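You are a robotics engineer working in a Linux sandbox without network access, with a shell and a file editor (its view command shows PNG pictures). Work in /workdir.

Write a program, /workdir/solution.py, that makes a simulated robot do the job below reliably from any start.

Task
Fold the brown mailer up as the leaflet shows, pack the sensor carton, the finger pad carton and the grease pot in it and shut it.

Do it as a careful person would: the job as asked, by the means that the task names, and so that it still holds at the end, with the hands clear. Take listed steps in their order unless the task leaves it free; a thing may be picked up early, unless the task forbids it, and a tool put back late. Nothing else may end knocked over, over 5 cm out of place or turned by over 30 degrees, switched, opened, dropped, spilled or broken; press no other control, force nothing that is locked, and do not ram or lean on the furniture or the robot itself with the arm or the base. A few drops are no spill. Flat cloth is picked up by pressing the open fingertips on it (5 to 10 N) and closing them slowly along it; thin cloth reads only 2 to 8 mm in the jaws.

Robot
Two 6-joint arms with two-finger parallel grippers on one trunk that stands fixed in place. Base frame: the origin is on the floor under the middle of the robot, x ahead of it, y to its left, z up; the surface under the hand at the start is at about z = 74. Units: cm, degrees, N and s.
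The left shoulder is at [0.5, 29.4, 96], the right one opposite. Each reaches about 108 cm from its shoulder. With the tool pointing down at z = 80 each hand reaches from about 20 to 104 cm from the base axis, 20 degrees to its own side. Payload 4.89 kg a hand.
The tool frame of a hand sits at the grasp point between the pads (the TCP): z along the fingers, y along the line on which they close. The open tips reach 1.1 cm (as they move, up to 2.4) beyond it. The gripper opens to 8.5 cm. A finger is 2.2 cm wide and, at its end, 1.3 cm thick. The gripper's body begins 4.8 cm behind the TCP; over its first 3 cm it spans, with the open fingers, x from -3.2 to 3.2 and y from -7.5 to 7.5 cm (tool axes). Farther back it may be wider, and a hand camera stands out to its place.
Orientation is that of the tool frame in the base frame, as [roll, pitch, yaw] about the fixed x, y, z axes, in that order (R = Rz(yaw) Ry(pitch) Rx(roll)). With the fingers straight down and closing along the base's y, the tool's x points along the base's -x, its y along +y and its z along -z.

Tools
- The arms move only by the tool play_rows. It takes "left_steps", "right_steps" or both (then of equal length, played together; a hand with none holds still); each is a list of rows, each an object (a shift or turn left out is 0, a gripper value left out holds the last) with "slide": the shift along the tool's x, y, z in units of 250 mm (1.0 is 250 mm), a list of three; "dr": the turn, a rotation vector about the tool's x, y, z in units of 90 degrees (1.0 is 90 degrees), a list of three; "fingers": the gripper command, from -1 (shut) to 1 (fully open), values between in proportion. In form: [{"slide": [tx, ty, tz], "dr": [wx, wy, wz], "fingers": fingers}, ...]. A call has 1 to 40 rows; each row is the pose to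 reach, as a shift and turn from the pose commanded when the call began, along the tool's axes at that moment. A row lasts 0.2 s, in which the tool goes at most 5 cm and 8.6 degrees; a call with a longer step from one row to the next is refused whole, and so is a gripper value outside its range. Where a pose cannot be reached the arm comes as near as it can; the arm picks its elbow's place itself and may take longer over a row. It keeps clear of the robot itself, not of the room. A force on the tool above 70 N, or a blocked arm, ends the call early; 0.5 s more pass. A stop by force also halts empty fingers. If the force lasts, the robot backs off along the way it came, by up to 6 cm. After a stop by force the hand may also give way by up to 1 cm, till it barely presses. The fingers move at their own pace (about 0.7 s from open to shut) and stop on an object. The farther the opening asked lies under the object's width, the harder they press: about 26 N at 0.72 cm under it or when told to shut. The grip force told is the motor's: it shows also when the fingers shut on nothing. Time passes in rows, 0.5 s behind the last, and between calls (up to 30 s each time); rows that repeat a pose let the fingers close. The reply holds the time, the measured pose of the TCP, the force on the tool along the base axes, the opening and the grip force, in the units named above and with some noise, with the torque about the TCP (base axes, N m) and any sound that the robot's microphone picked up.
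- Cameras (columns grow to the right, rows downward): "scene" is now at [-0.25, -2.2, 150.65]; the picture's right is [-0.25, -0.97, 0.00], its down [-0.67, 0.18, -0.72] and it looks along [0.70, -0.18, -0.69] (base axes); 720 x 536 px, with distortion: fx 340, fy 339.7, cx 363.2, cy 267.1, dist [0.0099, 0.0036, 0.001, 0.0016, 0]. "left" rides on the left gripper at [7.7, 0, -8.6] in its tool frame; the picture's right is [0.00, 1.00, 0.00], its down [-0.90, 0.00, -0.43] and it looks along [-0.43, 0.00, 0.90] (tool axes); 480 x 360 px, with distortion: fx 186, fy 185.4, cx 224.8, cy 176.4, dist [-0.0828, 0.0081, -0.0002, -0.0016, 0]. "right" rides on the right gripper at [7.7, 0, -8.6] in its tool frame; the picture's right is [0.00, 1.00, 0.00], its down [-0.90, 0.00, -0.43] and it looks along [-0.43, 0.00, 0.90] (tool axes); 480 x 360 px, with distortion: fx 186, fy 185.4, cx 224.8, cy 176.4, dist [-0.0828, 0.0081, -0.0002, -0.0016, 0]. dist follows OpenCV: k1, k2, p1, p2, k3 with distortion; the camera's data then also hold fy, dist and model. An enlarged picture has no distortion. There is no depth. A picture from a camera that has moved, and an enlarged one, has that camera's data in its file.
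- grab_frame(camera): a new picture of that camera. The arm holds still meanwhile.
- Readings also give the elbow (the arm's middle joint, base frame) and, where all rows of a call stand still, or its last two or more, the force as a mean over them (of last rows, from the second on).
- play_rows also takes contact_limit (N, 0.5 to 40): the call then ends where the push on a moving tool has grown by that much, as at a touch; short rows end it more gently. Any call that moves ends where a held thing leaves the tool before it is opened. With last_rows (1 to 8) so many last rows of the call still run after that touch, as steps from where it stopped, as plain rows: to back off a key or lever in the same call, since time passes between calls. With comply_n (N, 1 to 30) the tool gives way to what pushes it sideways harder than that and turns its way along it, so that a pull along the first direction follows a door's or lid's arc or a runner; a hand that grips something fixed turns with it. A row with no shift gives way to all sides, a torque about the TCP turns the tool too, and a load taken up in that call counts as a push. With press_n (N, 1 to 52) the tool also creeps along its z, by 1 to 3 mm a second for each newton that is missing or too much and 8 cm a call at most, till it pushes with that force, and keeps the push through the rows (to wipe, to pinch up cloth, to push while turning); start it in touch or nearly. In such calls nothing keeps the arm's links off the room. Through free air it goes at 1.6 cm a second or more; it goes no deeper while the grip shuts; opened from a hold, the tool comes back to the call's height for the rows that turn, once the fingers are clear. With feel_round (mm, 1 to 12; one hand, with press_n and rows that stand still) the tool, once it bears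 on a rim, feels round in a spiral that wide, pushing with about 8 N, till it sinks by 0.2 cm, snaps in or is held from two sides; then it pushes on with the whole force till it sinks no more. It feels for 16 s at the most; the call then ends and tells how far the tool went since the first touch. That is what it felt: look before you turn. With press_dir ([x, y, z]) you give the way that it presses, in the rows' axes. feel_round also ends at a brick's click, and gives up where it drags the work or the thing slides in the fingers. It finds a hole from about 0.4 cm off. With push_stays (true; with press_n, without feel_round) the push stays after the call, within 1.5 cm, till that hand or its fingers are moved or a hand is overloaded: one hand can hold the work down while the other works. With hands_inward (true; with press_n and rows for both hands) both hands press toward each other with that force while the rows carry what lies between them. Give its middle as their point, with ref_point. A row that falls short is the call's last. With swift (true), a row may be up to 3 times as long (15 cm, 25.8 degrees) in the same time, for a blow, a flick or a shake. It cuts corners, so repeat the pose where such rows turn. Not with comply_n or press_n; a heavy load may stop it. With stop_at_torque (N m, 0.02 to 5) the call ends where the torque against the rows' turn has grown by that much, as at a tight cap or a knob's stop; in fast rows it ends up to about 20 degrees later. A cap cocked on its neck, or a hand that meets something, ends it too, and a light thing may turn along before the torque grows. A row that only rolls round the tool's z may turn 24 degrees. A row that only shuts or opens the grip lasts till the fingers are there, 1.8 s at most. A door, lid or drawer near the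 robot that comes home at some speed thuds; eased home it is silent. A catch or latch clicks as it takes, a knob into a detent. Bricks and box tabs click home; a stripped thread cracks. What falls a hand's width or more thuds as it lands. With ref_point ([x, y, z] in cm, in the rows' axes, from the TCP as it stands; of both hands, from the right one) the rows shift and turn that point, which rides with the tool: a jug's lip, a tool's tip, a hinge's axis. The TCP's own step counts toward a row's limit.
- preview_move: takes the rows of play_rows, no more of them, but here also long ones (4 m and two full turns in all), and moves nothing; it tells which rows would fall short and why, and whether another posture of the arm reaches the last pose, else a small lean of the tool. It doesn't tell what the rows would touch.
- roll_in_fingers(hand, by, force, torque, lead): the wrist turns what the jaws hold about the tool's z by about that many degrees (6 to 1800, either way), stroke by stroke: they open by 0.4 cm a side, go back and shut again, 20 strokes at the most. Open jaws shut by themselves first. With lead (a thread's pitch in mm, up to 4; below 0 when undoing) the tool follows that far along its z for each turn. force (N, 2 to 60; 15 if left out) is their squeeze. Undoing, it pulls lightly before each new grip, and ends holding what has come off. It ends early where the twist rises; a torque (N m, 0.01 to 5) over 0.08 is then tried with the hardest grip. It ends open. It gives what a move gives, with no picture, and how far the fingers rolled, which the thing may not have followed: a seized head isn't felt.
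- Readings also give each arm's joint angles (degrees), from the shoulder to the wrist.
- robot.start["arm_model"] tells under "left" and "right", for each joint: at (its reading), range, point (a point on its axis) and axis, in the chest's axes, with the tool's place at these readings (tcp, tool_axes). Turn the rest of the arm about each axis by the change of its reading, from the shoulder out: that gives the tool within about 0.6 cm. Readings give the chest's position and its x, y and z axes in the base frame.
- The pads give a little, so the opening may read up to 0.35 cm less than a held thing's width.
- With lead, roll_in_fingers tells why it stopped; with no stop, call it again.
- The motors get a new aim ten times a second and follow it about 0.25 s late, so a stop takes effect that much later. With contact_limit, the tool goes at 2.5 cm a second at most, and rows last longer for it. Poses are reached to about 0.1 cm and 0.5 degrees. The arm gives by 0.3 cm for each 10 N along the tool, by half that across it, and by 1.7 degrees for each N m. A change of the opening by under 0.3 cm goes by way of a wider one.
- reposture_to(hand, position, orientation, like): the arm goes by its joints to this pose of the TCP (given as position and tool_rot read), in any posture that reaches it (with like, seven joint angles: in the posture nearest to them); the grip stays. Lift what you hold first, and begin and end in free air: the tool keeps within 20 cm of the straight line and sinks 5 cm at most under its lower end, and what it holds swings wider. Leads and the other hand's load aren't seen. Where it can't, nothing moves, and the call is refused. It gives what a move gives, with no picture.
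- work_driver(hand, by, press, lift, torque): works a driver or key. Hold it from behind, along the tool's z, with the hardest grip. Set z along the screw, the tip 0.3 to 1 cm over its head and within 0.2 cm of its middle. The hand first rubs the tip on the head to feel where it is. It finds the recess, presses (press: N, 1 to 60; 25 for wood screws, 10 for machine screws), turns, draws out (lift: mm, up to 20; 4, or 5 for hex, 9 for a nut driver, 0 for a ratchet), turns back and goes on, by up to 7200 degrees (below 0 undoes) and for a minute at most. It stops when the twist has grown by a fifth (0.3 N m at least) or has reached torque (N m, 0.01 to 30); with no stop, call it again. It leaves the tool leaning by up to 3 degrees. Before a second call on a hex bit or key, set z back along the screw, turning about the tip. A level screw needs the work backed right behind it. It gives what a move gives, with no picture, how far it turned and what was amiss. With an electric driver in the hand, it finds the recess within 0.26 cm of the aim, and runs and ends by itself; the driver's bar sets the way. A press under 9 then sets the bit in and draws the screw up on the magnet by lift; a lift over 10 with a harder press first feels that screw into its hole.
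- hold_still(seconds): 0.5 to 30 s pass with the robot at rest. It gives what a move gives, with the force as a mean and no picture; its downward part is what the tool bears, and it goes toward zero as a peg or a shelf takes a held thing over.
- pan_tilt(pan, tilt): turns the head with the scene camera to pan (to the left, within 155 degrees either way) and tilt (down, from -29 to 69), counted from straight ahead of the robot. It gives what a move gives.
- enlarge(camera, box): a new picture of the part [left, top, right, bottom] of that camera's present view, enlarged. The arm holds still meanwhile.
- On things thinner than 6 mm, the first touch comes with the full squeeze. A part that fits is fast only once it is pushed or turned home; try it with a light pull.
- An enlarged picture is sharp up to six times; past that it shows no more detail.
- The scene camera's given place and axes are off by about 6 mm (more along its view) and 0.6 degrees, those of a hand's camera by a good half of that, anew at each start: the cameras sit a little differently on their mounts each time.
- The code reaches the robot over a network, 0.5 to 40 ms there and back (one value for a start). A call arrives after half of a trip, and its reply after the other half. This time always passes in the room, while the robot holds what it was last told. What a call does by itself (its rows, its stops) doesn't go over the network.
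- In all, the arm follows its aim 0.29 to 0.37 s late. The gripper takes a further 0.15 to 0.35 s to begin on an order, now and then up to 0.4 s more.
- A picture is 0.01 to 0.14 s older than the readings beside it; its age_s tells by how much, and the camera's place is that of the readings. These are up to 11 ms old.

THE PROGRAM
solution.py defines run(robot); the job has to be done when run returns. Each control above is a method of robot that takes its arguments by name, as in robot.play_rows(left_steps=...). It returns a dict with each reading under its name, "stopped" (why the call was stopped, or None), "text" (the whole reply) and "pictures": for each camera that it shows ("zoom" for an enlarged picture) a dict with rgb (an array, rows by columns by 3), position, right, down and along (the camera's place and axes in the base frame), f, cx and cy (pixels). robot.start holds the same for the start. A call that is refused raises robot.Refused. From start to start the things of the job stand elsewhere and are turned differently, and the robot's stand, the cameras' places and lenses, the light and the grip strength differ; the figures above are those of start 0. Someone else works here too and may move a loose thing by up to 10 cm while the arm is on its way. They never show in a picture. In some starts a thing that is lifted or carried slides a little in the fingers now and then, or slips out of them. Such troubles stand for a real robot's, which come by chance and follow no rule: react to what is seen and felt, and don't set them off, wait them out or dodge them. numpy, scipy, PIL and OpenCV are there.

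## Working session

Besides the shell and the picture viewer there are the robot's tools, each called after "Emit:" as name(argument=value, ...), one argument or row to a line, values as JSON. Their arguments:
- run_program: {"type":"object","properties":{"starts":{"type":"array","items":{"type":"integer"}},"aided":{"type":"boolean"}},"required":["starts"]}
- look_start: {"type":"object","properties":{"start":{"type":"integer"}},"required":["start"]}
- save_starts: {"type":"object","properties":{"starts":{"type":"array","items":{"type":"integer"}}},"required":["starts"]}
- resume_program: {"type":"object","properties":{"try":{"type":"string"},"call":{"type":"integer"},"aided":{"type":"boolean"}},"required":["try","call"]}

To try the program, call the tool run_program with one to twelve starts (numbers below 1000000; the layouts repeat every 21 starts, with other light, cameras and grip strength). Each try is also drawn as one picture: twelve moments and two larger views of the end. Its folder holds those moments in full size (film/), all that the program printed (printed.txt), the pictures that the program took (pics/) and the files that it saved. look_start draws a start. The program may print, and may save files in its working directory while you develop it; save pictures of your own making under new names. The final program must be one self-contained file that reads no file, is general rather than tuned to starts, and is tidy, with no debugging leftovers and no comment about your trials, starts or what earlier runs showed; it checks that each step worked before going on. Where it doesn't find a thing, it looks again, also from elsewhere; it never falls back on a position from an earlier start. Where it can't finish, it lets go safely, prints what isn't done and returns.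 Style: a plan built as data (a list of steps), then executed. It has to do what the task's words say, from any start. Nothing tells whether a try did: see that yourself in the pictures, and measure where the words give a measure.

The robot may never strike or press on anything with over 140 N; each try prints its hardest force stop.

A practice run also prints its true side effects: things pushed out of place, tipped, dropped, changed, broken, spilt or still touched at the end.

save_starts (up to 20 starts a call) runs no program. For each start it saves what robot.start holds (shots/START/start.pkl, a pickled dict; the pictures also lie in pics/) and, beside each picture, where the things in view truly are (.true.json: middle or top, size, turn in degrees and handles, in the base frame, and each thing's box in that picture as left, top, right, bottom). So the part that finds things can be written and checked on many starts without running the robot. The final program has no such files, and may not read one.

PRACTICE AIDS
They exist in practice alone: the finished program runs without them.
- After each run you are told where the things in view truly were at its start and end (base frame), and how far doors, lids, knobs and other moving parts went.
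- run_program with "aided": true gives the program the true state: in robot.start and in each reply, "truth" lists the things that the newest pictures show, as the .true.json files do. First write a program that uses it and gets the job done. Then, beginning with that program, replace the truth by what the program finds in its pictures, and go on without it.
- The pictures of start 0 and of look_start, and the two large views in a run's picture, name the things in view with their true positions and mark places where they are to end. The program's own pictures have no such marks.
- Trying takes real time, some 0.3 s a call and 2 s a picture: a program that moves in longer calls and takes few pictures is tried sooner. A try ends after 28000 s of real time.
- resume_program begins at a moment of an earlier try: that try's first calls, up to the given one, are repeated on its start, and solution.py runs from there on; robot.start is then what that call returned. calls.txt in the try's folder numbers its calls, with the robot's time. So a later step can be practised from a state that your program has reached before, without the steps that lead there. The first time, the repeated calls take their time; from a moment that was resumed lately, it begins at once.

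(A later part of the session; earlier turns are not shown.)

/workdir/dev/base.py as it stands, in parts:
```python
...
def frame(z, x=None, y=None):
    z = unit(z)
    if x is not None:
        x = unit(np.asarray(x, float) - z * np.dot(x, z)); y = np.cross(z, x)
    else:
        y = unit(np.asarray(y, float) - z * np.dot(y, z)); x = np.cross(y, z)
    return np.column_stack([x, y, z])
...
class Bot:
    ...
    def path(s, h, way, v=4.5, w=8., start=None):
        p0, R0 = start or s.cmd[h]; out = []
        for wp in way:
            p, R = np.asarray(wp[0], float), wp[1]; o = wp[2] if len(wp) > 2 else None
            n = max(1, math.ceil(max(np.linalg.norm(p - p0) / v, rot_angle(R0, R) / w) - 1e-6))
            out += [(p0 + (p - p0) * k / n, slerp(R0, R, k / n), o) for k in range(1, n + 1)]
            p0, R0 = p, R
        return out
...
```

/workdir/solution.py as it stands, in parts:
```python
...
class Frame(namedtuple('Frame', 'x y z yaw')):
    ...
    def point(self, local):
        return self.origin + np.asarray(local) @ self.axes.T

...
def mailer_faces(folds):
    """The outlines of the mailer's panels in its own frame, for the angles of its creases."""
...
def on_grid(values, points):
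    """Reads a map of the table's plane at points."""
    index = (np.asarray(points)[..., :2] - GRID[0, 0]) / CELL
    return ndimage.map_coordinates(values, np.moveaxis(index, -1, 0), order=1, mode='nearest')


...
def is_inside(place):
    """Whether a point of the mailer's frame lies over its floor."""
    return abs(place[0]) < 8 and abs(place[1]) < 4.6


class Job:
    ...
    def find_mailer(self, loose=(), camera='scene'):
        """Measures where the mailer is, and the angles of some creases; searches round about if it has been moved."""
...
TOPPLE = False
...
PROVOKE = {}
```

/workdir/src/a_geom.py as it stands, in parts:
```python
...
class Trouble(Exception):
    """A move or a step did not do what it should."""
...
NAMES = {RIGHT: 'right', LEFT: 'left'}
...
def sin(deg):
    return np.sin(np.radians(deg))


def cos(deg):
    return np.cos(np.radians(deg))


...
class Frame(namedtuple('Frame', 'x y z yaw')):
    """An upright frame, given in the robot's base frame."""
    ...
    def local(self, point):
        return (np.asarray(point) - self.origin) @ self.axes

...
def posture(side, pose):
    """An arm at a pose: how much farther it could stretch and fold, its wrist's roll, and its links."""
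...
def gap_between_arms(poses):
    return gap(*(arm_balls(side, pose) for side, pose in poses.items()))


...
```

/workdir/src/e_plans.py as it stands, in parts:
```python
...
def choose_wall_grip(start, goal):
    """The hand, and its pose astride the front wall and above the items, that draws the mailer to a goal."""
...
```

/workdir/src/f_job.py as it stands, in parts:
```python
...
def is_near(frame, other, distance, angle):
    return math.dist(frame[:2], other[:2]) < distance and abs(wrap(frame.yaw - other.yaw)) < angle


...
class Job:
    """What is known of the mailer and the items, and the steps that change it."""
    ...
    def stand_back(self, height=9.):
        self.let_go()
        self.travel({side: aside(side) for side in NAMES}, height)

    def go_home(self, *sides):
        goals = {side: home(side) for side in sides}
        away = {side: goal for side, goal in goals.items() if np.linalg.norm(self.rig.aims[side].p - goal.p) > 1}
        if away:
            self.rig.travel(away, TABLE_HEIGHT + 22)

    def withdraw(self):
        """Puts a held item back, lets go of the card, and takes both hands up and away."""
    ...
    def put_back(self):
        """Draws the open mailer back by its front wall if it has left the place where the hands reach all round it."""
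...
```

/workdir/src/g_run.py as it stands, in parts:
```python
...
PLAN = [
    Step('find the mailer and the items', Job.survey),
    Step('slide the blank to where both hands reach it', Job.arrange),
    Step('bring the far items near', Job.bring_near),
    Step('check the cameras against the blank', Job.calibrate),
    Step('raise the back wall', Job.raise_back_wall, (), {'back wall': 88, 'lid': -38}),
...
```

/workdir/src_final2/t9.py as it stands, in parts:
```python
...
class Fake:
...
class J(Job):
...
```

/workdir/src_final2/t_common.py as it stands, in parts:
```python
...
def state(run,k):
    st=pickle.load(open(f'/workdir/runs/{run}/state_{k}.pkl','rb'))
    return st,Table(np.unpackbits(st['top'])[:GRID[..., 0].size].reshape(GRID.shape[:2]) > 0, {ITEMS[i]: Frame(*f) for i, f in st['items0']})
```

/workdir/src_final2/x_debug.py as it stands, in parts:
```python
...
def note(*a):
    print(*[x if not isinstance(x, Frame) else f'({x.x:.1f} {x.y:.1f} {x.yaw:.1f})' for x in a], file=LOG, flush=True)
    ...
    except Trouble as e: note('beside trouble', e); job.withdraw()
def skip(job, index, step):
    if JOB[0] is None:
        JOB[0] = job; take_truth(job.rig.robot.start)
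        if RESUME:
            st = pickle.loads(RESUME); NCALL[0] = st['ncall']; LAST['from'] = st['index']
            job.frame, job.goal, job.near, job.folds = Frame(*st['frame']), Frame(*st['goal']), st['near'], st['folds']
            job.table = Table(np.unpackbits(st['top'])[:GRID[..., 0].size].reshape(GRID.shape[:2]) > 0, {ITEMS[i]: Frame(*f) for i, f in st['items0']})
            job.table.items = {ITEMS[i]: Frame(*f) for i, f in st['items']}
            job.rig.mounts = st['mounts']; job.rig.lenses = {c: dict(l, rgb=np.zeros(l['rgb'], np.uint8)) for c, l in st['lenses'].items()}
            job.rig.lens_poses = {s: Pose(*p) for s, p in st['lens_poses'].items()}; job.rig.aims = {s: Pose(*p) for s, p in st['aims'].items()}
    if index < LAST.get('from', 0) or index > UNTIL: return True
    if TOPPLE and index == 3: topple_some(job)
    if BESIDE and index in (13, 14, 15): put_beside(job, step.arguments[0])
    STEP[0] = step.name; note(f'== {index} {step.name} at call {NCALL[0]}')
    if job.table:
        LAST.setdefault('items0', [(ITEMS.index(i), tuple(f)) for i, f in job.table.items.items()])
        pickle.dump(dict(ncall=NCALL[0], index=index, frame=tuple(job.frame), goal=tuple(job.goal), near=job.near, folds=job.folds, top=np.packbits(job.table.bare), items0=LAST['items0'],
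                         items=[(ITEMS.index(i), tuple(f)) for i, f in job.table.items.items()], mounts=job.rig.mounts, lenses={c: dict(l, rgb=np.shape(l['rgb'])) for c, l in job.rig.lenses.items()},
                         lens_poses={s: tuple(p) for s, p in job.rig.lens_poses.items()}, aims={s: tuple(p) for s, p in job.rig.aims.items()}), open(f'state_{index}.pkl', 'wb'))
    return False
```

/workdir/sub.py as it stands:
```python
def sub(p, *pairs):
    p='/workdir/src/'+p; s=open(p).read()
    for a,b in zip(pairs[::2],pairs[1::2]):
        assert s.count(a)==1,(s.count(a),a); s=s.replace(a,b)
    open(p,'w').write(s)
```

```bash
cd /workdir && cat > src/t49.py <<'EOF'
exec(open('/workdir/src/t9.py').read().split('for s in [int(a)')[0])
import copy,collections
def unsafe(rig,paths): pass
J.carry=Job.carry
rng=np.random.default_rng(int(sys.argv[1])); res=collections.Counter(); t0=time.time()
dirs=sorted(glob.glob('/workdir/runs/06[0258]_start*'))
class F2(Fake):
    at=None
    def play_rows(me,**k):
        if me.at is not None and me.n>=me.at:
            me.at=None; n=int(rng.integers(1,1+max(len(v) for kk,v in k.items() if kk.endswith('steps'))))
            r=Fake.play_rows(me,**{kk:(v[:n] if kk.endswith('steps') else v) for kk,v in k.items()}); me.job.rig.reading=r
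            raise Trouble('stop')
        return Fake.play_rows(me,**k)
while time.time()-t0<float(sys.argv[2]):
    d=os.path.basename(rng.choice(dirs)); k=int(rng.choice([4,4,5,6,7,8,10,17,17,17,18,19]))
    if not os.path.exists(f'/workdir/runs/{d}/state_{k}.pkl'): continue
    st,table=state(d,k)
    fake=F2(STARTS[0]); fake.items={}; job=fake.job=J(fake); job.go_home(*NAMES); job.near=st['near']; job.table=table; job.goal=g=Frame(*st['goal']); job.folds=dict(st['folds']); job.step=PLAN[k].name; job.idx=k
    m=rng.choice([.3,1]); a,r=rng.uniform(0,360),rng.uniform(0,10)*m; job.frame=F=Frame(g.x+r*cos(a),g.y+r*sin(a),74.,g.yaw+rng.uniform(-30,30)*m)
    what='ok'; where=None
    try:
        job.stand_back(20); fake.at=fake.n+int(rng.integers(0,{4:36,5:26,6:12,7:12,8:36,10:36,17:40,18:24,19:10}[k]))
        getattr(job,PLAN[k].action.__name__)(*PLAN[k].arguments)
    except Trouble as t:
        what='trouble'; where=[f'{f.name}:{f.line[:50]}' for f in traceback.extract_tb(t.__traceback__)][1:2]
    fake.at=None
    try: job.withdraw()
    except Trouble as t:
        what+=' STUCK'; print('STUCK',d,k,np.round(F,1),where,[f.name for f in traceback.extract_tb(t.__traceback__)][1:],{s:(np.round(job.frame.local(p.tip)),np.round(posture(s,p)[:3],1)) for s,p in job.rig.aims.items()},round(gap_between_arms(job.rig.aims),1))
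    res[what]+=1
print(res)
EOF
(./ot t49.py 1 170 > /tmp/f1.txt 2>&1 & ./ot t49.py 2 170 > /tmp/f2.txt 2>&1; wait); cat /tmp/f1.txt /tmp/f2.txt | cut -c1-420
```

```text
Counter({'trouble': 114, 'ok': 21})
Counter({'trouble': 121, 'ok': 18})
```

```bash
cd /workdir && python3 - <<'EOF'
from sub import sub
sub('x_debug.py', "def skip(job, index, step):\n", '''def knock(job, index):
    rng = np.random.default_rng(int(abs(job.rig.robot.start['left_position'][0]) * 100) + index)
    if rng.random() > PROVOKE['knock']: return
    g = job.goal; card = np.vstack(mailer_faces(job.folds))[::3]
    for _ in range(300):
        a, r = rng.uniform(0, 360), rng.uniform(2, 9); F = Frame(g.x + r * cos(a), g.y + r * sin(a), g.z, g.yaw + rng.uniform(-28, 28)); pts = F.point(card)
        loose = [f for f in job.table.items.values() if not is_inside(job.frame.local(f.origin))]
        if (not is_near(F, g, 4, 10) and on_grid(job.table.room, pts[card[:, 2] < 1]).min() > 1 and on_grid(job.table.clearance, pts).min() > 3
                and all(np.linalg.norm(pts - f.origin, axis=1).min() > 7 for f in loose) and choose_wall_grip(job.frame, F)): break
    else: note('no knock'); return
    job.goal = F; note('KNOCK', index)
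    try: job.put_back()
    except Trouble as e: note('knock trouble', e); job.withdraw(); job.find_mailer()
    job.goal = g
def skip(job, index, step):
''', "    if TOPPLE and index == 3", "    if 'knock' in PROVOKE and index in (6, 7, 8, 10, 13, 15, 16, 17, 18): knock(job, index)\n    if TOPPLE and index == 3")
EOF
./build "provoke={'knock':.35}" && tail -3 solution.py
```

```text
2303 lines
TOPPLE = False
BESIDE = False
PROVOKE = {'knock':.35}
```

Emit:
run_program(
  starts=[536,557,537,538,539,540,541,542,543,544,545,548],
  aided=true,
)

```text
start 536: the program ran to its end; ended at 1312 s after 513 calls; force stops 0; side effects: none; picture: runs/069_start536/film.png
truly, at the start (base frame, cm): brown mailer middle [60.6, 52.3, 74.1], turned 95.0 degrees; sensor carton middle [54.8, 79.3, 75.1], turned 178.0 degrees; brown mailer inside top [60.2, 52.2, 74.2], turned 95.0 degrees; finger pad carton middle [44.1, 76.5, 75.0], turned -173.0 degrees; grease pot middle [56.7, 16.7, 75.2], turned 169.0 degrees; brown mailer right lid wing middle [44.4, 61.2, 74.1], turned to 0.0 degrees (shut 90.0, open 0.0); brown mailer right back ear middle [52.3, 62.7, 74.1], turned to 0.0 degrees (shut 90.0, open 0.0); brown mailer tuck flap middle [38.2, 50.5, 74.1], turned to -0.0 degrees (shut 90.0, open 0.0); brown mailer right inner wall middle [59.3, 69.5, 74.1], turned to -0.0 degrees (shut 90.0, open 0.0); brown mailer lid middle [45.4, 51.0, 74.1], turned to -0.0 degrees (shut 90.0, open 0.0); brown mailer right wall top middle [59.5, 66.7, 74.1], turned to -0.0 degrees (shut 90.0, open 0.0); brown mailer left inner wall middle [62.0, 35.0, 74.1], turned to -0.0 degrees (shut 90.0, open 0.0); brown mailer right outer wall middle [59.7, 63.9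, 74.1], turned to -0.0 degrees (shut 90.0, open 0.0); brown mailer left lid wing middle [46.1, 40.9, 74.1], turned to 0.0 degrees (shut 90.0, open 0.0); brown mailer left back ear middle [54.0, 40.6, 74.1], turned to 0.0 degrees (shut 90.0, open 0.0); brown mailer left wall top middle [61.8, 37.8, 74.1], turned to -0.0 degrees (shut 90.0, open 0.0)
truly, at the end (base frame, cm): brown mailer middle [46.0, 28.0, 74.1], turned -80.0 degrees; sensor carton middle [47.2, 22.8, 75.3], turned 99.0 degrees; grease pot middle [46.3, 28.4, 75.4], turned -172.0 degrees; brown mailer left wall top middle [44.4, 36.8, 79.3], turned to 88.8 degrees (shut 90.0, open 0.0); brown mailer left lid wing middle [44.4, 36.1, 77.2], turned to 91.2 degrees (shut 90.0, open 0.0); brown mailer left outer wall middle [44.4, 37.0, 76.7], turned to 89.5 degrees (shut 90.0, open 0.0); brown mailer left inner wall middle [44.4, 36.5, 76.8], turned to 90.3 degrees (shut 90.0, open 0.0); brown mailer lid middle [45.9, 28.0, 79.1], turned to 90.8 degrees (shut 90.0, open 0.0); brown mailer back wall middle [50.9, 28.9, 76.7], turned to 91.5 degrees (shut 90.0, open 0.0); brown mailer tuck flap middle [41.1, 27.2, 76.6], turned to 88.7 degrees (shut 90.0, open 0.0); brown mailer front wall middle [40.9, 27.1, 76.7], turned to 89.0 degrees (shut 90.0, open 0.0); brown mailer right wall top middle [47.5, 19.3, 79.3], turned to 89.8 degrees (shut 90.0, open 0.0); brown mailer right lid wing middle [47.3, 19.9, 77.2], turned to 88.8 degrees (shut 90.0, open 0.0); brown mailer right inner wall middle [47.5, 19.6, 76.8], turned to 89.4 degrees (shut 90.0, open 0.0); brown mailer right outer wall middle [47.6, 19.1, 76.7], turned to 89.5 degrees (shut 90.0, open 0.0); brown mailer right front ear middle [44.6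, 18.8, 76.6], turned to 89.4 degrees (shut 90.0, open 0.0)
truly, parts that move: brown mailer right lid wing turns from 90 (shut) to 0 (open) degrees: 0 at the start, 0 to 145 on the way, 88.8 at the end; brown mailer right back ear turns from 90 (shut) to 0 (open) degrees: 0 at the start, -72.5 to 149.6 on the way, 89.5 at the end; brown mailer tuck flap turns from 90 (shut) to 0 (open) degrees: -0 at the start, -2.2 to 139.2 on the way, 88.7 at the end; brown mailer right inner wall turns from 90 (shut) to 0 (open) degrees: -0 at the start, -49 to 103.2 on the way, 89.4 at the end; brown mailer lid turns from 90 (shut) to 0 (open) degrees: -0 at the start, -73 to 90.9 on the way, 90.8 at the end; brown mailer right wall top turns from 90 (shut) to 0 (open) degrees: -0 at the start, -0 to 110.3 on the way, 89.8 at the end; brown mailer left inner wall turns from 90 (shut) to 0 (open) degrees: -0 at the start, -32.8 to 105.8 on the way, 90.3 at the end; brown mailer right outer wall turns from 90 (shut) to 0 (open) degrees: -0 at the start, -0.3 to 90.5 on the way, 89.5 at the end
The mailer is folded, packed and shut.

start 557: the program ran to its end; ended at 1349 s after 526 calls; force stops 0; side effects: none; picture: runs/069_start557/film.png
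truly, at the start (base frame, cm): brown mailer middle [60.6, 52.3, 74.1], turned 95.0 degrees; sensor carton middle [54.8, 79.3, 75.1], turned 178.0 degrees; brown mailer inside top [60.2, 52.2, 74.2], turned 95.0 degrees; finger pad carton middle [44.1, 76.5, 75.0], turned -173.0 degrees; grease pot middle [56.7, 16.7, 75.2], turned 169.0 degrees; brown mailer left inner wall middle [62.0, 35.0, 74.1], turned to -0.0 degrees (shut 90.0, open 0.0); brown mailer left wall top middle [61.8, 37.8, 74.1], turned to -0.0 degrees (shut 90.0, open 0.0); brown mailer left back ear middle [54.0, 40.6, 74.1], turned to 0.0 degrees (shut 90.0, open 0.0); brown mailer left outer wall middle [61.6, 40.6, 74.1], turned to -0.0 degrees (shut 90.0, open 0.0); brown mailer left lid wing middle [46.1, 40.9, 74.1], turned to 0.0 degrees (shut 90.0, open 0.0); brown mailer left front ear middle [69.0, 41.9, 74.1], turned to -0.0 degrees (shut 90.0, open 0.0); brown mailer right lid wing middle [44.4, 61.2, 74.1], turned to 0.0 degrees (shut 90.0, open 0.0); masking tape middle [92.0, 18.3, 75.2], turned -90.0 degrees; brown mailer right inner wall middle [59.3, 69.5, 74.1], turned to -0.0 degrees (shut 90.0, open 0.0); brown mailer right back ear middle [52.3, 62.7, 74.1], turned to 0.0 degrees (shut 90.0, open 0.0)
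truly, at the end (base frame, cm): brown mailer middle [45.6, 28.2, 74.1], turned -76.0 degrees; sensor carton middle [47.3, 23.2, 75.3], turned 104.0 degrees; grease pot middle [45.6, 28.2, 75.4], turned -149.0 degrees; brown mailer left wall top middle [43.5, 36.8, 79.3], turned to 90.5 degrees (shut 90.0, open 0.0); brown mailer left lid wing middle [43.5, 36.2, 77.2], turned to 88.8 degrees (shut 90.0, open 0.0); brown mailer left outer wall middle [43.4, 37.1, 76.7], turned to 89.5 degrees (shut 90.0, open 0.0); brown mailer left inner wall middle [43.6, 36.6, 76.8], turned to 88.7 degrees (shut 90.0, open 0.0); brown mailer lid middle [45.6, 28.2, 79.1], turned to 90.8 degrees (shut 90.0, open 0.0); brown mailer back wall middle [50.5, 29.4, 76.7], turned to 91.5 degrees (shut 90.0, open 0.0); brown mailer tuck flap middle [40.8, 27.0, 76.6], turned to 88.8 degrees (shut 90.0, open 0.0); brown mailer front wall middle [40.6, 27.0, 76.7], turned to 89.0 degrees (shut 90.0, open 0.0); brown mailer right wall top middle [47.8, 19.6, 79.3], turned to 89.1 degrees (shut 90.0, open 0.0); brown mailer right lid wing middle [47.5, 20.2, 77.2], turned to 88.8 degrees (shut 90.0, open 0.0); brown mailer right inner wall middle [47.7, 19.9, 76.8], turned to 90.1 degrees (shut 90.0, open 0.0); brown mailer right outer wall middle [47.8, 19.4, 76.7], turned to 89.5 degrees (shut 90.0, open 0.0); brown mailer right front ear middle [44.9, 18.9, 76.6], turned to 89.4 degrees (shut 90.0, open 0.0)
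truly, parts that move: brown mailer left inner wall turns from 90 (shut) to 0 (open) degrees: -0 at the start, -35.5 to 97.6 on the way, 88.7 at the end; brown mailer left wall top turns from 90 (shut) to 0 (open) degrees: -0 at the start, -0 to 103.1 on the way, 90.5 at the end; brown mailer left back ear turns from 90 (shut) to 0 (open) degrees: 0 at the start, -42.1 to 155.1 on the way, 89.5 at the end; brown mailer left outer wall turns from 90 (shut) to 0 (open) degrees: -0 at the start, -0.3 to 89.9 on the way, 89.5 at the end; brown mailer left lid wing turns from 90 (shut) to 0 (open) degrees: 0 at the start, 0 to 148.1 on the way, 88.8 at the end; brown mailer left front ear turns from 90 (shut) to 0 (open) degrees: -0 at the start, -57.3 to 160.3 on the way, 89.4 at the end; brown mailer right lid wing turns from 90 (shut) to 0 (open) degrees: 0 at the start, 0 to 146.1 on the way, 88.8 at the end; brown mailer right inner wall turns from 90 (shut) to 0 (open) degrees: -0 at the start, -40 to 105.4 on the way, 90.1 at the end
The mailer is folded, packed and shut.

start 537: the program ran to its end; ended at 1369 s after 546 calls; force stops 0; side effects: none; picture: runs/069_start537/film.png
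truly, at the start (base frame, cm): brown mailer middle [64.6, 37.9, 74.1], turned -114.0 degrees; sensor carton middle [54.9, 72.5, 75.1], turned 137.0 degrees; brown mailer inside top [65.0, 37.7, 74.2], turned -114.0 degrees; finger pad carton middle [81.7, 70.7, 75.0], turned -57.0 degrees; grease pot middle [69.2, 6.8, 75.2], turned -130.0 degrees; brown mailer right inner wall middle [57.5, 22.1, 74.1], turned to -0.0 degrees (shut 90.0, open 0.0); brown mailer left front ear middle [62.3, 51.1, 74.1], turned to -0.0 degrees (shut 90.0, open 0.0); brown mailer front wall middle [57.6, 41.1, 74.1], turned to 0.0 degrees (shut 90.0, open 0.0); brown mailer right wall top middle [58.6, 24.7, 74.1], turned to -0.0 degrees (shut 90.0, open 0.0); brown mailer right outer wall middle [59.8, 27.2, 74.1], turned to -0.0 degrees (shut 90.0, open 0.0); brown mailer right front ear middle [53.2, 30.9, 74.1], turned to -0.0 degrees (shut 90.0, open 0.0); brown mailer left outer wall middle [69.4, 48.5, 74.1], turned to -0.0 degrees (shut 90.0, open 0.0); brown mailer left wall top middle [70.6, 51.1, 74.1], turned to -0.0 degrees (shut 90.0, open 0.0); brown mailer right back ear middle [66.9, 24.7, 74.1], turned to 0.0 degrees (shut 90.0, open 0.0); brown mailer left inner wall middle [71.7, 53.6, 74.1], turned to -0.0 degrees (shut 90.0, open 0.0); brown mailer right lid wing middle [74.5, 22.3, 74.1], turned to 0.0 degrees (shut 90.0, open 0.0)
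truly, at the end (base frame, cm): brown mailer middle [60.7, 26.0, 74.1], turned -76.0 degrees; brown mailer left wall top middle [58.6, 34.6, 79.3], turned to 88.3 degrees (shut 90.0, open 0.0); brown mailer left outer wall middle [58.5, 34.8, 76.7], turned to 89.5 degrees (shut 90.0, open 0.0); brown mailer left lid wing middle [58.6, 34.0, 77.2], turned to 89.5 degrees (shut 90.0, open 0.0); brown mailer left inner wall middle [58.6, 34.3, 76.8], turned to 90.9 degrees (shut 90.0, open 0.0); brown mailer lid middle [60.7, 26.0, 79.1], turned to 90.8 degrees (shut 90.0, open 0.0); brown mailer front wall middle [55.7, 24.8, 76.7], turned to 89.0 degrees (shut 90.0, open 0.0); brown mailer tuck flap middle [55.9, 24.8, 76.6], turned to 88.8 degrees (shut 90.0, open 0.0); brown mailer back wall middle [65.6, 27.2, 76.7], turned to 91.5 degrees (shut 90.0, open 0.0); brown mailer right wall top middle [62.8, 17.4, 79.3], turned to 88.6 degrees (shut 90.0, open 0.0); brown mailer right lid wing middle [62.6, 17.9, 77.2], turned to 88.8 degrees (shut 90.0, open 0.0)
truly, parts that move: brown mailer right inner wall turns from 90 (shut) to 0 (open) degrees: -0 at the start, -28.2 to 98.9 on the way, 90.6 at the end; brown mailer left front ear turns from 90 (shut) to 0 (open) degrees: -0 at the start, -65.7 to 155.5 on the way, 89.4 at the end; brown mailer front wall turns from 90 (shut) to 0 (open) degrees: 0 at the start, 0 to 159.3 on the way, 89 at the end; brown mailer right wall top turns from 90 (shut) to 0 (open) degrees: -0 at the start, -0 to 98.2 on the way, 88.6 at the end; brown mailer right outer wall turns from 90 (shut) to 0 (open) degrees: -0 at the start, -0.2 to 90.5 on the way, 89.5 at the end; brown mailer right front ear turns from 90 (shut) to 0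 (open) degrees: -0 at the start, -65.7 to 155.7 on the way, 89.4 at the end; brown mailer left outer wall turns from 90 (shut) to 0 (open) degrees: -0 at the start, -0.2 to 89.9 on the way, 89.5 at the end; brown mailer left wall top turns from 90 (shut) to 0 (open) degrees: -0 at the start, -0 to 105.3 on the way, 88.3 at the end
The mailer is folded, packed and shut.

start 538: the program ran to its end; ended at 1280 s after 505 calls; force stops 0; side effects: none; picture: runs/069_start538/film.png
truly, at the start (base frame, cm): brown mailer middle [77.7, -16.5, 74.1], turned 70.0 degrees; sensor carton middle [84.3, 7.9, 75.1], turned -88.0 degrees; brown mailer inside top [77.4, -16.4, 74.2], turned 70.0 degrees; finger pad carton middle [96.0, 10.7, 75.0], turned 144.0 degrees; grease pot middle [51.8, -25.1, 75.2], turned -15.0 degrees; brown mailer left lid wing middle [59.8, -20.8, 74.1], turned to 0.0 degrees (shut 90.0, open 0.0); brown mailer left back ear middle [66.9, -24.3, 74.1], turned to 0.0 degrees (shut 90.0, open 0.0); brown mailer right lid wing middle [66.7, -1.7, 74.1], turned to 0.0 degrees (shut 90.0, open 0.0); brown mailer left inner wall middle [71.9, -32.8, 74.1], turned to -0.0 degrees (shut 90.0, open 0.0); brown mailer left wall top middle [72.8, -30.2, 74.1], turned to -0.0 degrees (shut 90.0, open 0.0); brown mailer right back ear middle [74.4, -3.5, 74.1], turned to 0.0 degrees (shut 90.0, open 0.0); brown mailer left outer wall middle [73.8, -27.5, 74.1], turned to -0.0 degrees (shut 90.0, open 0.0); brown mailer right inner wall middle [83.6, -0.2, 74.1], turned to 0.0 degrees (shut 90.0, open 0.0); brown mailer lid middle [63.3, -11.3, 74.1], turned to -0.0 degrees (shut 90.0, open 0.0); brown mailer back wall middle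 [70.5, -13.9, 74.1], turned to -0.0 degrees (shut 90.0, open 0.0); brown mailer right wall top middle [82.7, -2.8, 74.1], turned to -0.0 degrees (shut 90.0, open 0.0)
truly, at the end (base frame, cm): brown mailer middle [60.7, -19.9, 74.1], turned -105.0 degrees; brown mailer right wall top middle [58.4, -28.5, 79.3], turned to 94.8 degrees (shut 90.0, open 0.0); brown mailer right outer wall middle [58.3, -28.7, 76.7], turned to 89.5 degrees (shut 90.0, open 0.0); brown mailer right lid wing middle [58.4, -27.9, 77.2], turned to 88.8 degrees (shut 90.0, open 0.0); brown mailer right inner wall middle [58.4, -28.2, 76.7], turned to 84.4 degrees (shut 90.0, open 0.0); shallow arm cover middle [70.0, 62.9, 76.3], turned -135.0 degrees; brown mailer lid middle [60.7, -19.9, 79.1], turned to 90.7 degrees (shut 90.0, open 0.0); brown mailer front wall middle [55.7, -18.6, 76.7], turned to 89.0 degrees (shut 90.0, open 0.0); brown mailer tuck flap middle [55.9, -18.6, 76.6], turned to 88.8 degrees (shut 90.0, open 0.0); brown mailer back wall middle [65.5, -21.3, 76.7], turned to 91.5 degrees (shut 90.0, open 0.0)
truly, parts that move: brown mailer left lid wing turns from 90 (shut) to 0 (open) degrees: 0 at the start, 0 to 147.7 on the way, 88.8 at the end; brown mailer left back ear turns from 90 (shut) to 0 (open) degrees: 0 at the start, -71.6 to 152.5 on the way, 89.5 at the end; brown mailer right lid wing turns from 90 (shut) to 0 (open) degrees: 0 at the start, 0 to 148.8 on the way, 88.8 at the end; brown mailer left inner wall turns from 90 (shut) to 0 (open) degrees: -0 at the start, -45.1 to 106.7 on the way, 89.9 at the end; brown mailer left wall top turns from 90 (shut) to 0 (open) degrees: -0 at the start, -0 to 108.7 on the way, 89.3 at the end; brown mailer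 right back ear turns from 90 (shut) to 0 (open) degrees: 0 at the start, -39.9 to 149.4 on the way, 89.5 at the end; brown mailer left outer wall turns from 90 (shut) to 0 (open) degrees: -0 at the start, -0.3 to 90.2 on the way, 89.5 at the end; brown mailer right inner wall turns from 90 (shut) to 0 (open) degrees: 0 at the start, -47 to 105.8 on the way, 84.4 at the end
The mailer is folded, packed and shut.

start 539: the program ran to its end; ended at 1218 s after 496 calls; force stops 0; side effects: none; picture: runs/069_start539/film.png
truly, at the start (base frame, cm): brown mailer middle [50.6, 44.7, 74.1], turned -107.0 degrees; sensor carton middle [64.1, 62.1, 75.1], turned 71.0 degrees; brown mailer inside top [50.9, 44.6, 74.2], turned -107.0 degrees; finger pad carton middle [40.8, 73.7, 75.0], turned 44.0 degrees; grease pot middle [60.9, 19.1, 75.2], turned 0.0 degrees; brown mailer front wall middle [43.2, 47.0, 74.1], turned to 0.0 degrees (shut 90.0, open 0.0); brown mailer left front ear middle [46.6, 57.5, 74.1], turned to -0.0 degrees (shut 90.0, open 0.0); brown mailer right front ear middle [40.1, 36.4, 74.1], turned to -0.0 degrees (shut 90.0, open 0.0); brown mailer left outer wall middle [54.0, 55.9, 74.1], turned to 0.0 degrees (shut 90.0, open 0.0); brown mailer left wall top middle [54.8, 58.6, 74.1], turned to -0.0 degrees (shut 90.0, open 0.0); brown mailer left inner wall middle [55.6, 61.3, 74.1], turned to -0.0 degrees (shut 90.0, open 0.0); brown mailer right outer wall middle [47.1, 33.5, 74.1], turned to -0.0 degrees (shut 90.0, open 0.0); brown mailer back wall middle [57.9, 42.5, 74.1], turned to 0.0 degrees (shut 90.0, open 0.0); brown mailer left back ear middle [61.0, 53.1, 74.1], turned to 0.0 degrees (shut 90.0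, open 0.0); brown mailer right wall top middle [46.3, 30.8, 74.1], turned to -0.0 degrees (shut 90.0, open 0.0); brown mailer right inner wall middle [45.5, 28.2, 74.1], turned to -0.0 degrees (shut 90.0, open 0.0)
truly, at the end (base frame, cm): brown mailer middle [46.9, 30.1, 74.1], turned -71.0 degrees; brown mailer left wall top middle [44.0, 38.5, 79.3], turned to 95.4 degrees (shut 90.0, open 0.0); brown mailer left lid wing middle [44.1, 38.0, 77.2], turned to 88.8 degrees (shut 90.0, open 0.0); brown mailer left outer wall middle [43.9, 38.8, 76.7], turned to 89.5 degrees (shut 90.0, open 0.0); brown mailer left inner wall middle [44.1, 38.3, 76.7], turned to 83.8 degrees (shut 90.0, open 0.0); brown mailer lid middle [46.8, 30.1, 79.1], turned to 90.8 degrees (shut 90.0, open 0.0); brown mailer back wall middle [51.6, 31.8, 76.7], turned to 91.5 degrees (shut 90.0, open 0.0); brown mailer tuck flap middle [42.2, 28.5, 76.6], turned to 88.7 degrees (shut 90.0, open 0.0); brown mailer front wall middle [42.0, 28.5, 76.7], turned to 89.0 degrees (shut 90.0, open 0.0); brown mailer right wall top middle [49.7, 21.7, 79.3], turned to 92.7 degrees (shut 90.0, open 0.0); brown mailer right lid wing middle [49.4, 22.3, 77.2], turned to 88.8 degrees (shut 90.0, open 0.0); brown mailer right inner wall middle [49.6, 22.0, 76.7], turned to 86.5 degrees (shut 90.0, open 0.0); brown mailer right outer wall middle [49.8, 21.5, 76.7], turned to 89.5 degrees (shut 90.0, open 0.0); brown mailer right front ear middle [46.9, 20.8, 76.6], turned to 89.4 degrees (shut 90.0, open 0.0); mailer leaflet middle [84.5, 36.4, 87.3], turned -99.0 degrees
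truly, parts that move: brown mailer front wall turns from 90 (shut) to 0 (open) degrees: 0 at the start, 0 to 159.8 on the way, 89 at the end; brown mailer left front ear turns from 90 (shut) to 0 (open) degrees: -0 at the start, -67.3 to 158.3 on the way, 89.4 at the end; brown mailer right front ear turns from 90 (shut) to 0 (open) degrees: -0 at the start, -67.3 to 156.4 on the way, 89.4 at the end; brown mailer left outer wall turns from 90 (shut) to 0 (open) degrees: 0 at the start, -0.3 to 90 on the way, 89.5 at the end; brown mailer left wall top turns from 90 (shut) to 0 (open) degrees: -0 at the start, -0 to 106.8 on the way, 95.4 at the end; brown mailer left inner wall turns from 90 (shut) to 0 (open) degrees: -0 at the start, -38.4 to 95.6 on the way, 83.8 at the end; brown mailer right outer wall turns from 90 (shut) to 0 (open) degrees: -0 at the start, -0.3 to 90.5 on the way, 89.5 at the end; brown mailer back wall turns from 90 (shut) to 0 (open) degrees: 0 at the start, 0 to 161.1 on the way, 91.5 at the end
The mailer is folded, packed and shut.

start 540: the program ran to its end; ended at 1278 s after 508 calls; force stops 0; side effects: none; picture: runs/069_start540/film.png
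truly, at the start (base frame, cm): brown mailer middle [82.4, -3.2, 74.1], turned 74.0 degrees; sensor carton middle [99.5, 22.4, 75.1], turned 119.0 degrees; brown mailer inside top [82.0, -3.1, 74.2], turned 74.0 degrees; finger pad carton middle [106.9, 17.7, 75.0], turned 13.0 degrees; grease pot middle [58.2, -19.6, 75.2], turned -6.0 degrees; brown mailer left inner wall middle [77.6, -19.8, 74.1], turned to -0.0 degrees (shut 90.0, open 0.0); brown mailer left wall top middle [78.4, -17.2, 74.1], turned to -0.0 degrees (shut 90.0, open 0.0); brown mailer right lid wing middle [70.3, 10.8, 74.1], turned to 0.0 degrees (shut 90.0, open 0.0); brown mailer left back ear middle [72.1, -11.8, 74.1], turned to 0.0 degrees (shut 90.0, open 0.0); brown mailer left outer wall middle [79.2, -14.5, 74.1], turned to -0.0 degrees (shut 90.0, open 0.0); brown mailer left lid wing middle [64.7, -8.7, 74.1], turned to 0.0 degrees (shut 90.0, open 0.0); brown mailer left front ear middle [86.6, -15.9, 74.1], turned to -0.0 degrees (shut 90.0, open 0.0); brown mailer right back ear middle [78.2, 9.5, 74.1], turned to 0.0 degrees (shut 90.0, open 0.0); brown mailer tuck flap middle [60.7, 3.0, 74.1], turned to -0.0 degrees (shut 90.0, open 0.0)
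truly, at the end (base frame, cm): brown mailer middle [63.0, -18.8, 74.1], turned -105.0 degrees; brown mailer right wall top middle [60.8, -27.3, 79.3], turned to 90.1 degrees (shut 90.0, open 0.0); brown mailer right outer wall middle [60.7, -27.6, 76.7], turned to 89.5 degrees (shut 90.0, open 0.0); brown mailer right lid wing middle [60.8, -26.8, 77.2], turned to 88.8 degrees (shut 90.0, open 0.0); brown mailer right inner wall middle [60.9, -27.1, 76.8], turned to 89.1 degrees (shut 90.0, open 0.0); brown mailer lid middle [63.0, -18.8, 79.1], turned to 90.8 degrees (shut 90.0, open 0.0); brown mailer front wall middle [58.0, -17.5, 76.7], turned to 89.0 degrees (shut 90.0, open 0.0); brown mailer tuck flap middle [58.2, -17.5, 76.6], turned to 88.7 degrees (shut 90.0, open 0.0)
truly, parts that move: brown mailer left inner wall turns from 90 (shut) to 0 (open) degrees: -0 at the start, -42.4 to 96.8 on the way, 87.9 at the end; brown mailer left wall top turns from 90 (shut) to 0 (open) degrees: -0 at the start, -0 to 107.9 on the way, 91.3 at the end; brown mailer right lid wing turns from 90 (shut) to 0 (open) degrees: 0 at the start, 0 to 146.7 on the way, 88.8 at the end; brown mailer left back ear turns from 90 (shut) to 0 (open) degrees: 0 at the start, -74 to 150.1 on the way, 89.5 at the end; brown mailer left outer wall turns from 90 (shut) to 0 (open) degrees: -0 at the start, -0.3 to 90 on the way, 89.5 at the end; brown mailer left lid wing turns from 90 (shut) to 0 (open) degrees: 0 at the start, 0 to 149.7 on the way, 88.8 at the end; brown mailer left front ear turns from 90 (shut) to 0 (open) degrees: -0 at the start, -58.4 to 164.6 on the way, 89.4 at the end; brown mailer right back ear turns from 90 (shut) to 0 (open) degrees: 0 at the start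, -41.4 to 151.8 on the way, 89.5 at the end
The mailer is folded, packed and shut.

start 541: the program ran to its end; ended at 1335 s after 534 calls; force stops 0; side effects: none; picture: runs/069_start541/film.png
truly, at the start (base frame, cm): brown mailer middle [78.5, -18.4, 74.1], turned 18.0 degrees; sensor carton middle [105.7, 16.0, 75.1], turned 149.0 degrees; brown mailer inside top [78.4, -18.1, 74.2], turned 18.0 degrees; finger pad carton middle [89.1, 15.7, 75.0], turned -123.0 degrees; grease pot middle [57.1, -17.7, 75.2], turned -55.0 degrees; brown mailer left front ear middle [70.4, -29.1, 74.1], turned to -0.0 degrees (shut 90.0, open 0.0); brown mailer left inner wall middle [62.1, -23.9, 74.1], turned to -0.0 degrees (shut 90.0, open 0.0); brown mailer left wall top middle [64.7, -23.0, 74.1], turned to -0.0 degrees (shut 90.0, open 0.0); brown mailer left outer wall middle [67.4, -22.1, 74.1], turned to -0.0 degrees (shut 90.0, open 0.0); brown mailer tuck flap middle [71.4, 3.0, 74.1], turned to -0.0 degrees (shut 90.0, open 0.0); brown mailer left lid wing middle [64.0, -7.0, 74.1], turned to 0.0 degrees (shut 90.0, open 0.0); brown mailer front wall middle [80.9, -25.7, 74.1], turned to 0.0 degrees (shut 90.0, open 0.0); brown mailer left back ear middle [65.6, -14.8, 74.1], turned to 0.0 degrees (shut 90.0, open 0.0); brown mailer lid middle [73.7, -3.9, 74.1], turned to -0.0 degrees (shut 90.0, open 0.0); brown mailer right lid wing middle [83.3, -0.6, 74.1], turned to 0.0 degrees (shut 90.0, open 0.0); brown mailer back wall middle [76.1, -11.1, 74.1], turned to -0.0 degrees (shut 90.0, open 0.0)
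truly, at the end (base frame, cm): brown mailer middle [55.1, -26.1, 74.1], turned -104.0 degrees; brown mailer right wall top middle [53.0, -34.8, 79.3], turned to 92.6 degrees (shut 90.0, open 0.0); brown mailer right outer wall middle [52.9, -35.0, 76.7], turned to 89.5 degrees (shut 90.0, open 0.0); brown mailer right lid wing middle [53.1, -34.1, 77.2], turned to 91.7 degrees (shut 90.0, open 0.0); brown mailer right inner wall middle [53.1, -34.5, 76.7], turned to 86.6 degrees (shut 90.0, open 0.0); brown mailer lid middle [55.1, -26.1, 79.1], turned to 90.8 degrees (shut 90.0, open 0.0); brown mailer front wall middle [50.1, -24.9, 76.7], turned to 89.0 degrees (shut 90.0, open 0.0); brown mailer tuck flap middle [50.3, -25.0, 76.6], turned to 88.7 degrees (shut 90.0, open 0.0); brown mailer back wall middle [60.0, -27.3, 76.7], turned to 91.5 degrees (shut 90.0, open 0.0); brown mailer left wall top middle [57.2, -17.5, 79.3], turned to 89.4 degrees (shut 90.0, open 0.0); shallow arm cover middle [73.5, 66.5, 76.3], turned -135.0 degrees; brown mailer left lid wing middle [57.0, -18.1, 77.2], turned to 88.8 degrees (shut 90.0, open 0.0); brown mailer left inner wall middle [57.2, -17.8, 76.8], turned to 89.8 degrees (shut 90.0, open 0.0); brown mailer left front ear middle [54.4, -16.8, 76.6], turned to 89.4 degrees (shut 90.0, open 0.0); brown mailer left outer wall middle [57.3, -17.3, 76.7], turned to 89.5 degrees (shut 90.0, open 0.0)
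truly, parts that move: brown mailer left front ear turns from 90 (shut) to 0 (open) degrees: -0 at the start, -58.1 to 154.3 on the way, 89.4 at the end; brown mailer left inner wall turns from 90 (shut) to 0 (open) degrees: -0 at the start, -41.5 to 103.5 on the way, 89.8 at the end; brown mailer left wall top turns from 90 (shut) to 0 (open) degrees: -0 at the start, -0 to 106.8 on the way, 89.4 at the end; brown mailer left outer wall turns from 90 (shut) to 0 (open) degrees: -0 at the start, -0.3 to 90.1 on the way, 89.5 at the end; brown mailer tuck flap turns from 90 (shut) to 0 (open) degrees: -0 at the start, -2.6 to 138.5 on the way, 88.7 at the end; brown mailer left lid wing turns from 90 (shut) to 0 (open) degrees: 0 at the start, 0 to 144.5 on the way, 88.8 at the end; brown mailer front wall turns from 90 (shut) to 0 (open) degrees: 0 at the start, 0 to 157.2 on the way, 89 at the end; brown mailer left back ear turns from 90 (shut) to 0 (open) degrees: 0 at the start, -73.5 to 151.7 on the way, 89.5 at the end
The grease pot has slipped from the fingers.
The mailer is folded, packed and shut.

start 542: the program ran to its end; ended at 1290 s after 507 calls; force stops 0; side effects: none; picture: runs/069_start542/film.png
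truly, at the start (base frame, cm): brown mailer middle [49.6, 45.9, 74.1], turned 27.0 degrees; sensor carton middle [47.1, 81.9, 75.1], turned -106.0 degrees; brown mailer inside top [49.5, 46.3, 74.2], turned 27.0 degrees; finger pad carton middle [60.7, 73.9, 75.0], turned 139.0 degrees; grease pot middle [40.0, 24.4, 75.2], turned -58.0 degrees; brown mailer tuck flap middle [39.5, 66.1, 74.1], turned to -0.0 degrees (shut 90.0, open 0.0); brown mailer lid middle [42.8, 59.6, 74.1], turned to -0.0 degrees (shut 90.0, open 0.0); brown mailer left lid wing middle [33.6, 55.1, 74.1], turned to 0.0 degrees (shut 90.0, open 0.0); brown mailer right lid wing middle [51.8, 64.3, 74.1], turned to 0.0 degrees (shut 90.0, open 0.0); brown mailer left front ear middle [43.2, 34.2, 74.1], turned to -0.0 degrees (shut 90.0, open 0.0); brown mailer back wall middle [46.2, 52.8, 74.1], turned to -0.0 degrees (shut 90.0, open 0.0); brown mailer left back ear middle [36.4, 47.7, 74.1], turned to 0.0 degrees (shut 90.0, open 0.0)
truly, at the end (base frame, cm): brown mailer middle [48.2, 28.0, 74.1], turned -76.0 degrees; sensor carton middle [49.6, 23.0, 75.3], turned -77.0 degrees; grease pot middle [48.5, 28.4, 75.4], turned -20.0 degrees; brown mailer left wall top middle [46.0, 36.6, 79.3], turned to 93.1 degrees (shut 90.0, open 0.0); brown mailer left lid wing middle [46.1, 35.9, 77.2], turned to 91.4 degrees (shut 90.0, open 0.0); brown mailer left outer wall middle [46.0, 36.8, 76.7], turned to 89.5 degrees (shut 90.0, open 0.0); brown mailer left inner wall middle [46.1, 36.3, 76.7], turned to 86.0 degrees (shut 90.0, open 0.0); brown mailer lid middle [48.2, 28.0, 79.1], turned to 90.7 degrees (shut 90.0, open 0.0); brown mailer back wall middle [53.1, 29.2, 76.7], turned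 to 91.5 degrees (shut 90.0, open 0.0); brown mailer tuck flap middle [43.4, 26.8, 76.6], turned to 88.8 degrees (shut 90.0, open 0.0); brown mailer front wall middle [43.2, 26.7, 76.7], turned to 89.0 degrees (shut 90.0, open 0.0); brown mailer right wall top middle [50.3, 19.4, 79.3], turned to 96.1 degrees (shut 90.0, open 0.0); brown mailer right lid wing middle [50.1, 19.9, 77.2], turned to 88.8 degrees (shut 90.0, open 0.0); brown mailer right inner wall middle [50.2, 19.6, 76.7], turned to 83.0 degrees (shut 90.0, open 0.0); brown mailer right outer wall middle [50.4, 19.1, 76.7], turned to 89.5 degrees (shut 90.0, open 0.0); brown mailer right front ear middle [47.4, 18.7, 76.6], turned to 89.4 degrees (shut 90.0, open 0.0)
truly, parts that move: brown mailer tuck flap turns from 90 (shut) to 0 (open) degrees: -0 at the start, -1.9 to 138.4 on the way, 88.8 at the end; brown mailer lid turns from 90 (shut) to 0 (open) degrees: -0 at the start, -71.4 to 90.9 on the way, 90.7 at the end; brown mailer left lid wing turns from 90 (shut) to 0 (open) degrees: 0 at the start, 0 to 154.2 on the way, 91.4 at the end; brown mailer right lid wing turns from 90 (shut) to 0 (open) degrees: 0 at the start, 0 to 148.2 on the way, 88.8 at the end; brown mailer left front ear turns from 90 (shut) to 0 (open) degrees: -0 at the start, -68.2 to 158.4 on the way, 89.4 at the end; brown mailer back wall turns from 90 (shut) to 0 (open) degrees: -0 at the start, -0 to 160.5 on the way, 91.5 at the end; brown mailer left back ear turns from 90 (shut) to 0 (open) degrees: 0 at the start, -38.8 to 145.4 on the way, 89.5 at the end; brown mailer right back ear turns from 90 (shut) to 0 (open) degrees: 0 at the start, -69.9 to 156.9 on the way, 89.5 at the end
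The mailer is folded, packed and shut.

start 543: the program ran to its end; ended at 1321 s after 532 calls; force stops 1, the hardest at 70 N; side effects: none; picture: runs/069_start543/film.png
truly, at the start (base frame, cm): brown mailer middle [83.6, -2.5, 74.1], turned 146.0 degrees; sensor carton middle [93.1, 18.9, 75.1], turned -34.0 degrees; brown mailer inside top [83.3, -2.8, 74.2], turned 146.0 degrees; finger pad carton middle [103.2, 8.5, 75.0], turned 62.0 degrees; grease pot middle [68.8, -31.4, 75.2], turned -62.0 degrees; brown mailer tuck flap middle [71.0, -21.2, 74.1], turned to -0.0 degrees (shut 90.0, open 0.0); brown mailer right inner wall middle [69.2, 7.1, 74.1], turned to -0.0 degrees (shut 90.0, open 0.0); brown mailer right wall top middle [71.5, 5.6, 74.1], turned to -0.0 degrees (shut 90.0, open 0.0); brown mailer right front ear middle [78.6, 9.9, 74.1], turned to -0.0 degrees (shut 90.0, open 0.0); brown mailer right outer wall middle [73.9, 4.0, 74.1], turned to -0.0 degrees (shut 90.0, open 0.0); brown mailer lid middle [75.0, -15.2, 74.1], turned to -0.0 degrees (shut 90.0, open 0.0); brown mailer left lid wing middle [83.4, -21.0, 74.1], turned to 0.0 degrees (shut 90.0, open 0.0); brown mailer right back ear middle [70.2, -2.6, 74.1], turned to 0.0 degrees (shut 90.0, open 0.0); brown mailer right lid wing middle [66.5, -9.7, 74.1], turned to 0.0 degrees (shut 90.0, open 0.0)
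truly, at the end (base frame, cm): brown mailer middle [63.5, -21.8, 74.1], turned -105.0 degrees; brown mailer right wall top middle [61.1, -30.3, 79.3], turned to 91.2 degrees (shut 90.0, open 0.0); brown mailer right outer wall middle [61.0, -30.5, 76.7], turned to 89.5 degrees (shut 90.0, open 0.0); brown mailer right lid wing middle [61.2, -29.7, 77.2], turned to 88.8 degrees (shut 90.0, open 0.0); brown mailer right inner wall middle [61.2, -30.0, 76.8], turned to 88.0 degrees (shut 90.0, open 0.0); brown mailer lid middle [63.4, -21.8, 79.1], turned to 90.8 degrees (shut 90.0, open 0.0); brown mailer front wall middle [58.5, -20.4, 76.7], turned to 88.9 degrees (shut 90.0, open 0.0); brown mailer tuck flap middle [58.7, -20.5, 76.6], turned to 88.8 degrees (shut 90.0, open 0.0); shallow arm cover middle [77.1, 62.9, 76.3], turned -135.0 degrees; brown mailer back wall middle [68.3, -23.1, 76.7], turned to 91.5 degrees (shut 90.0, open 0.0)
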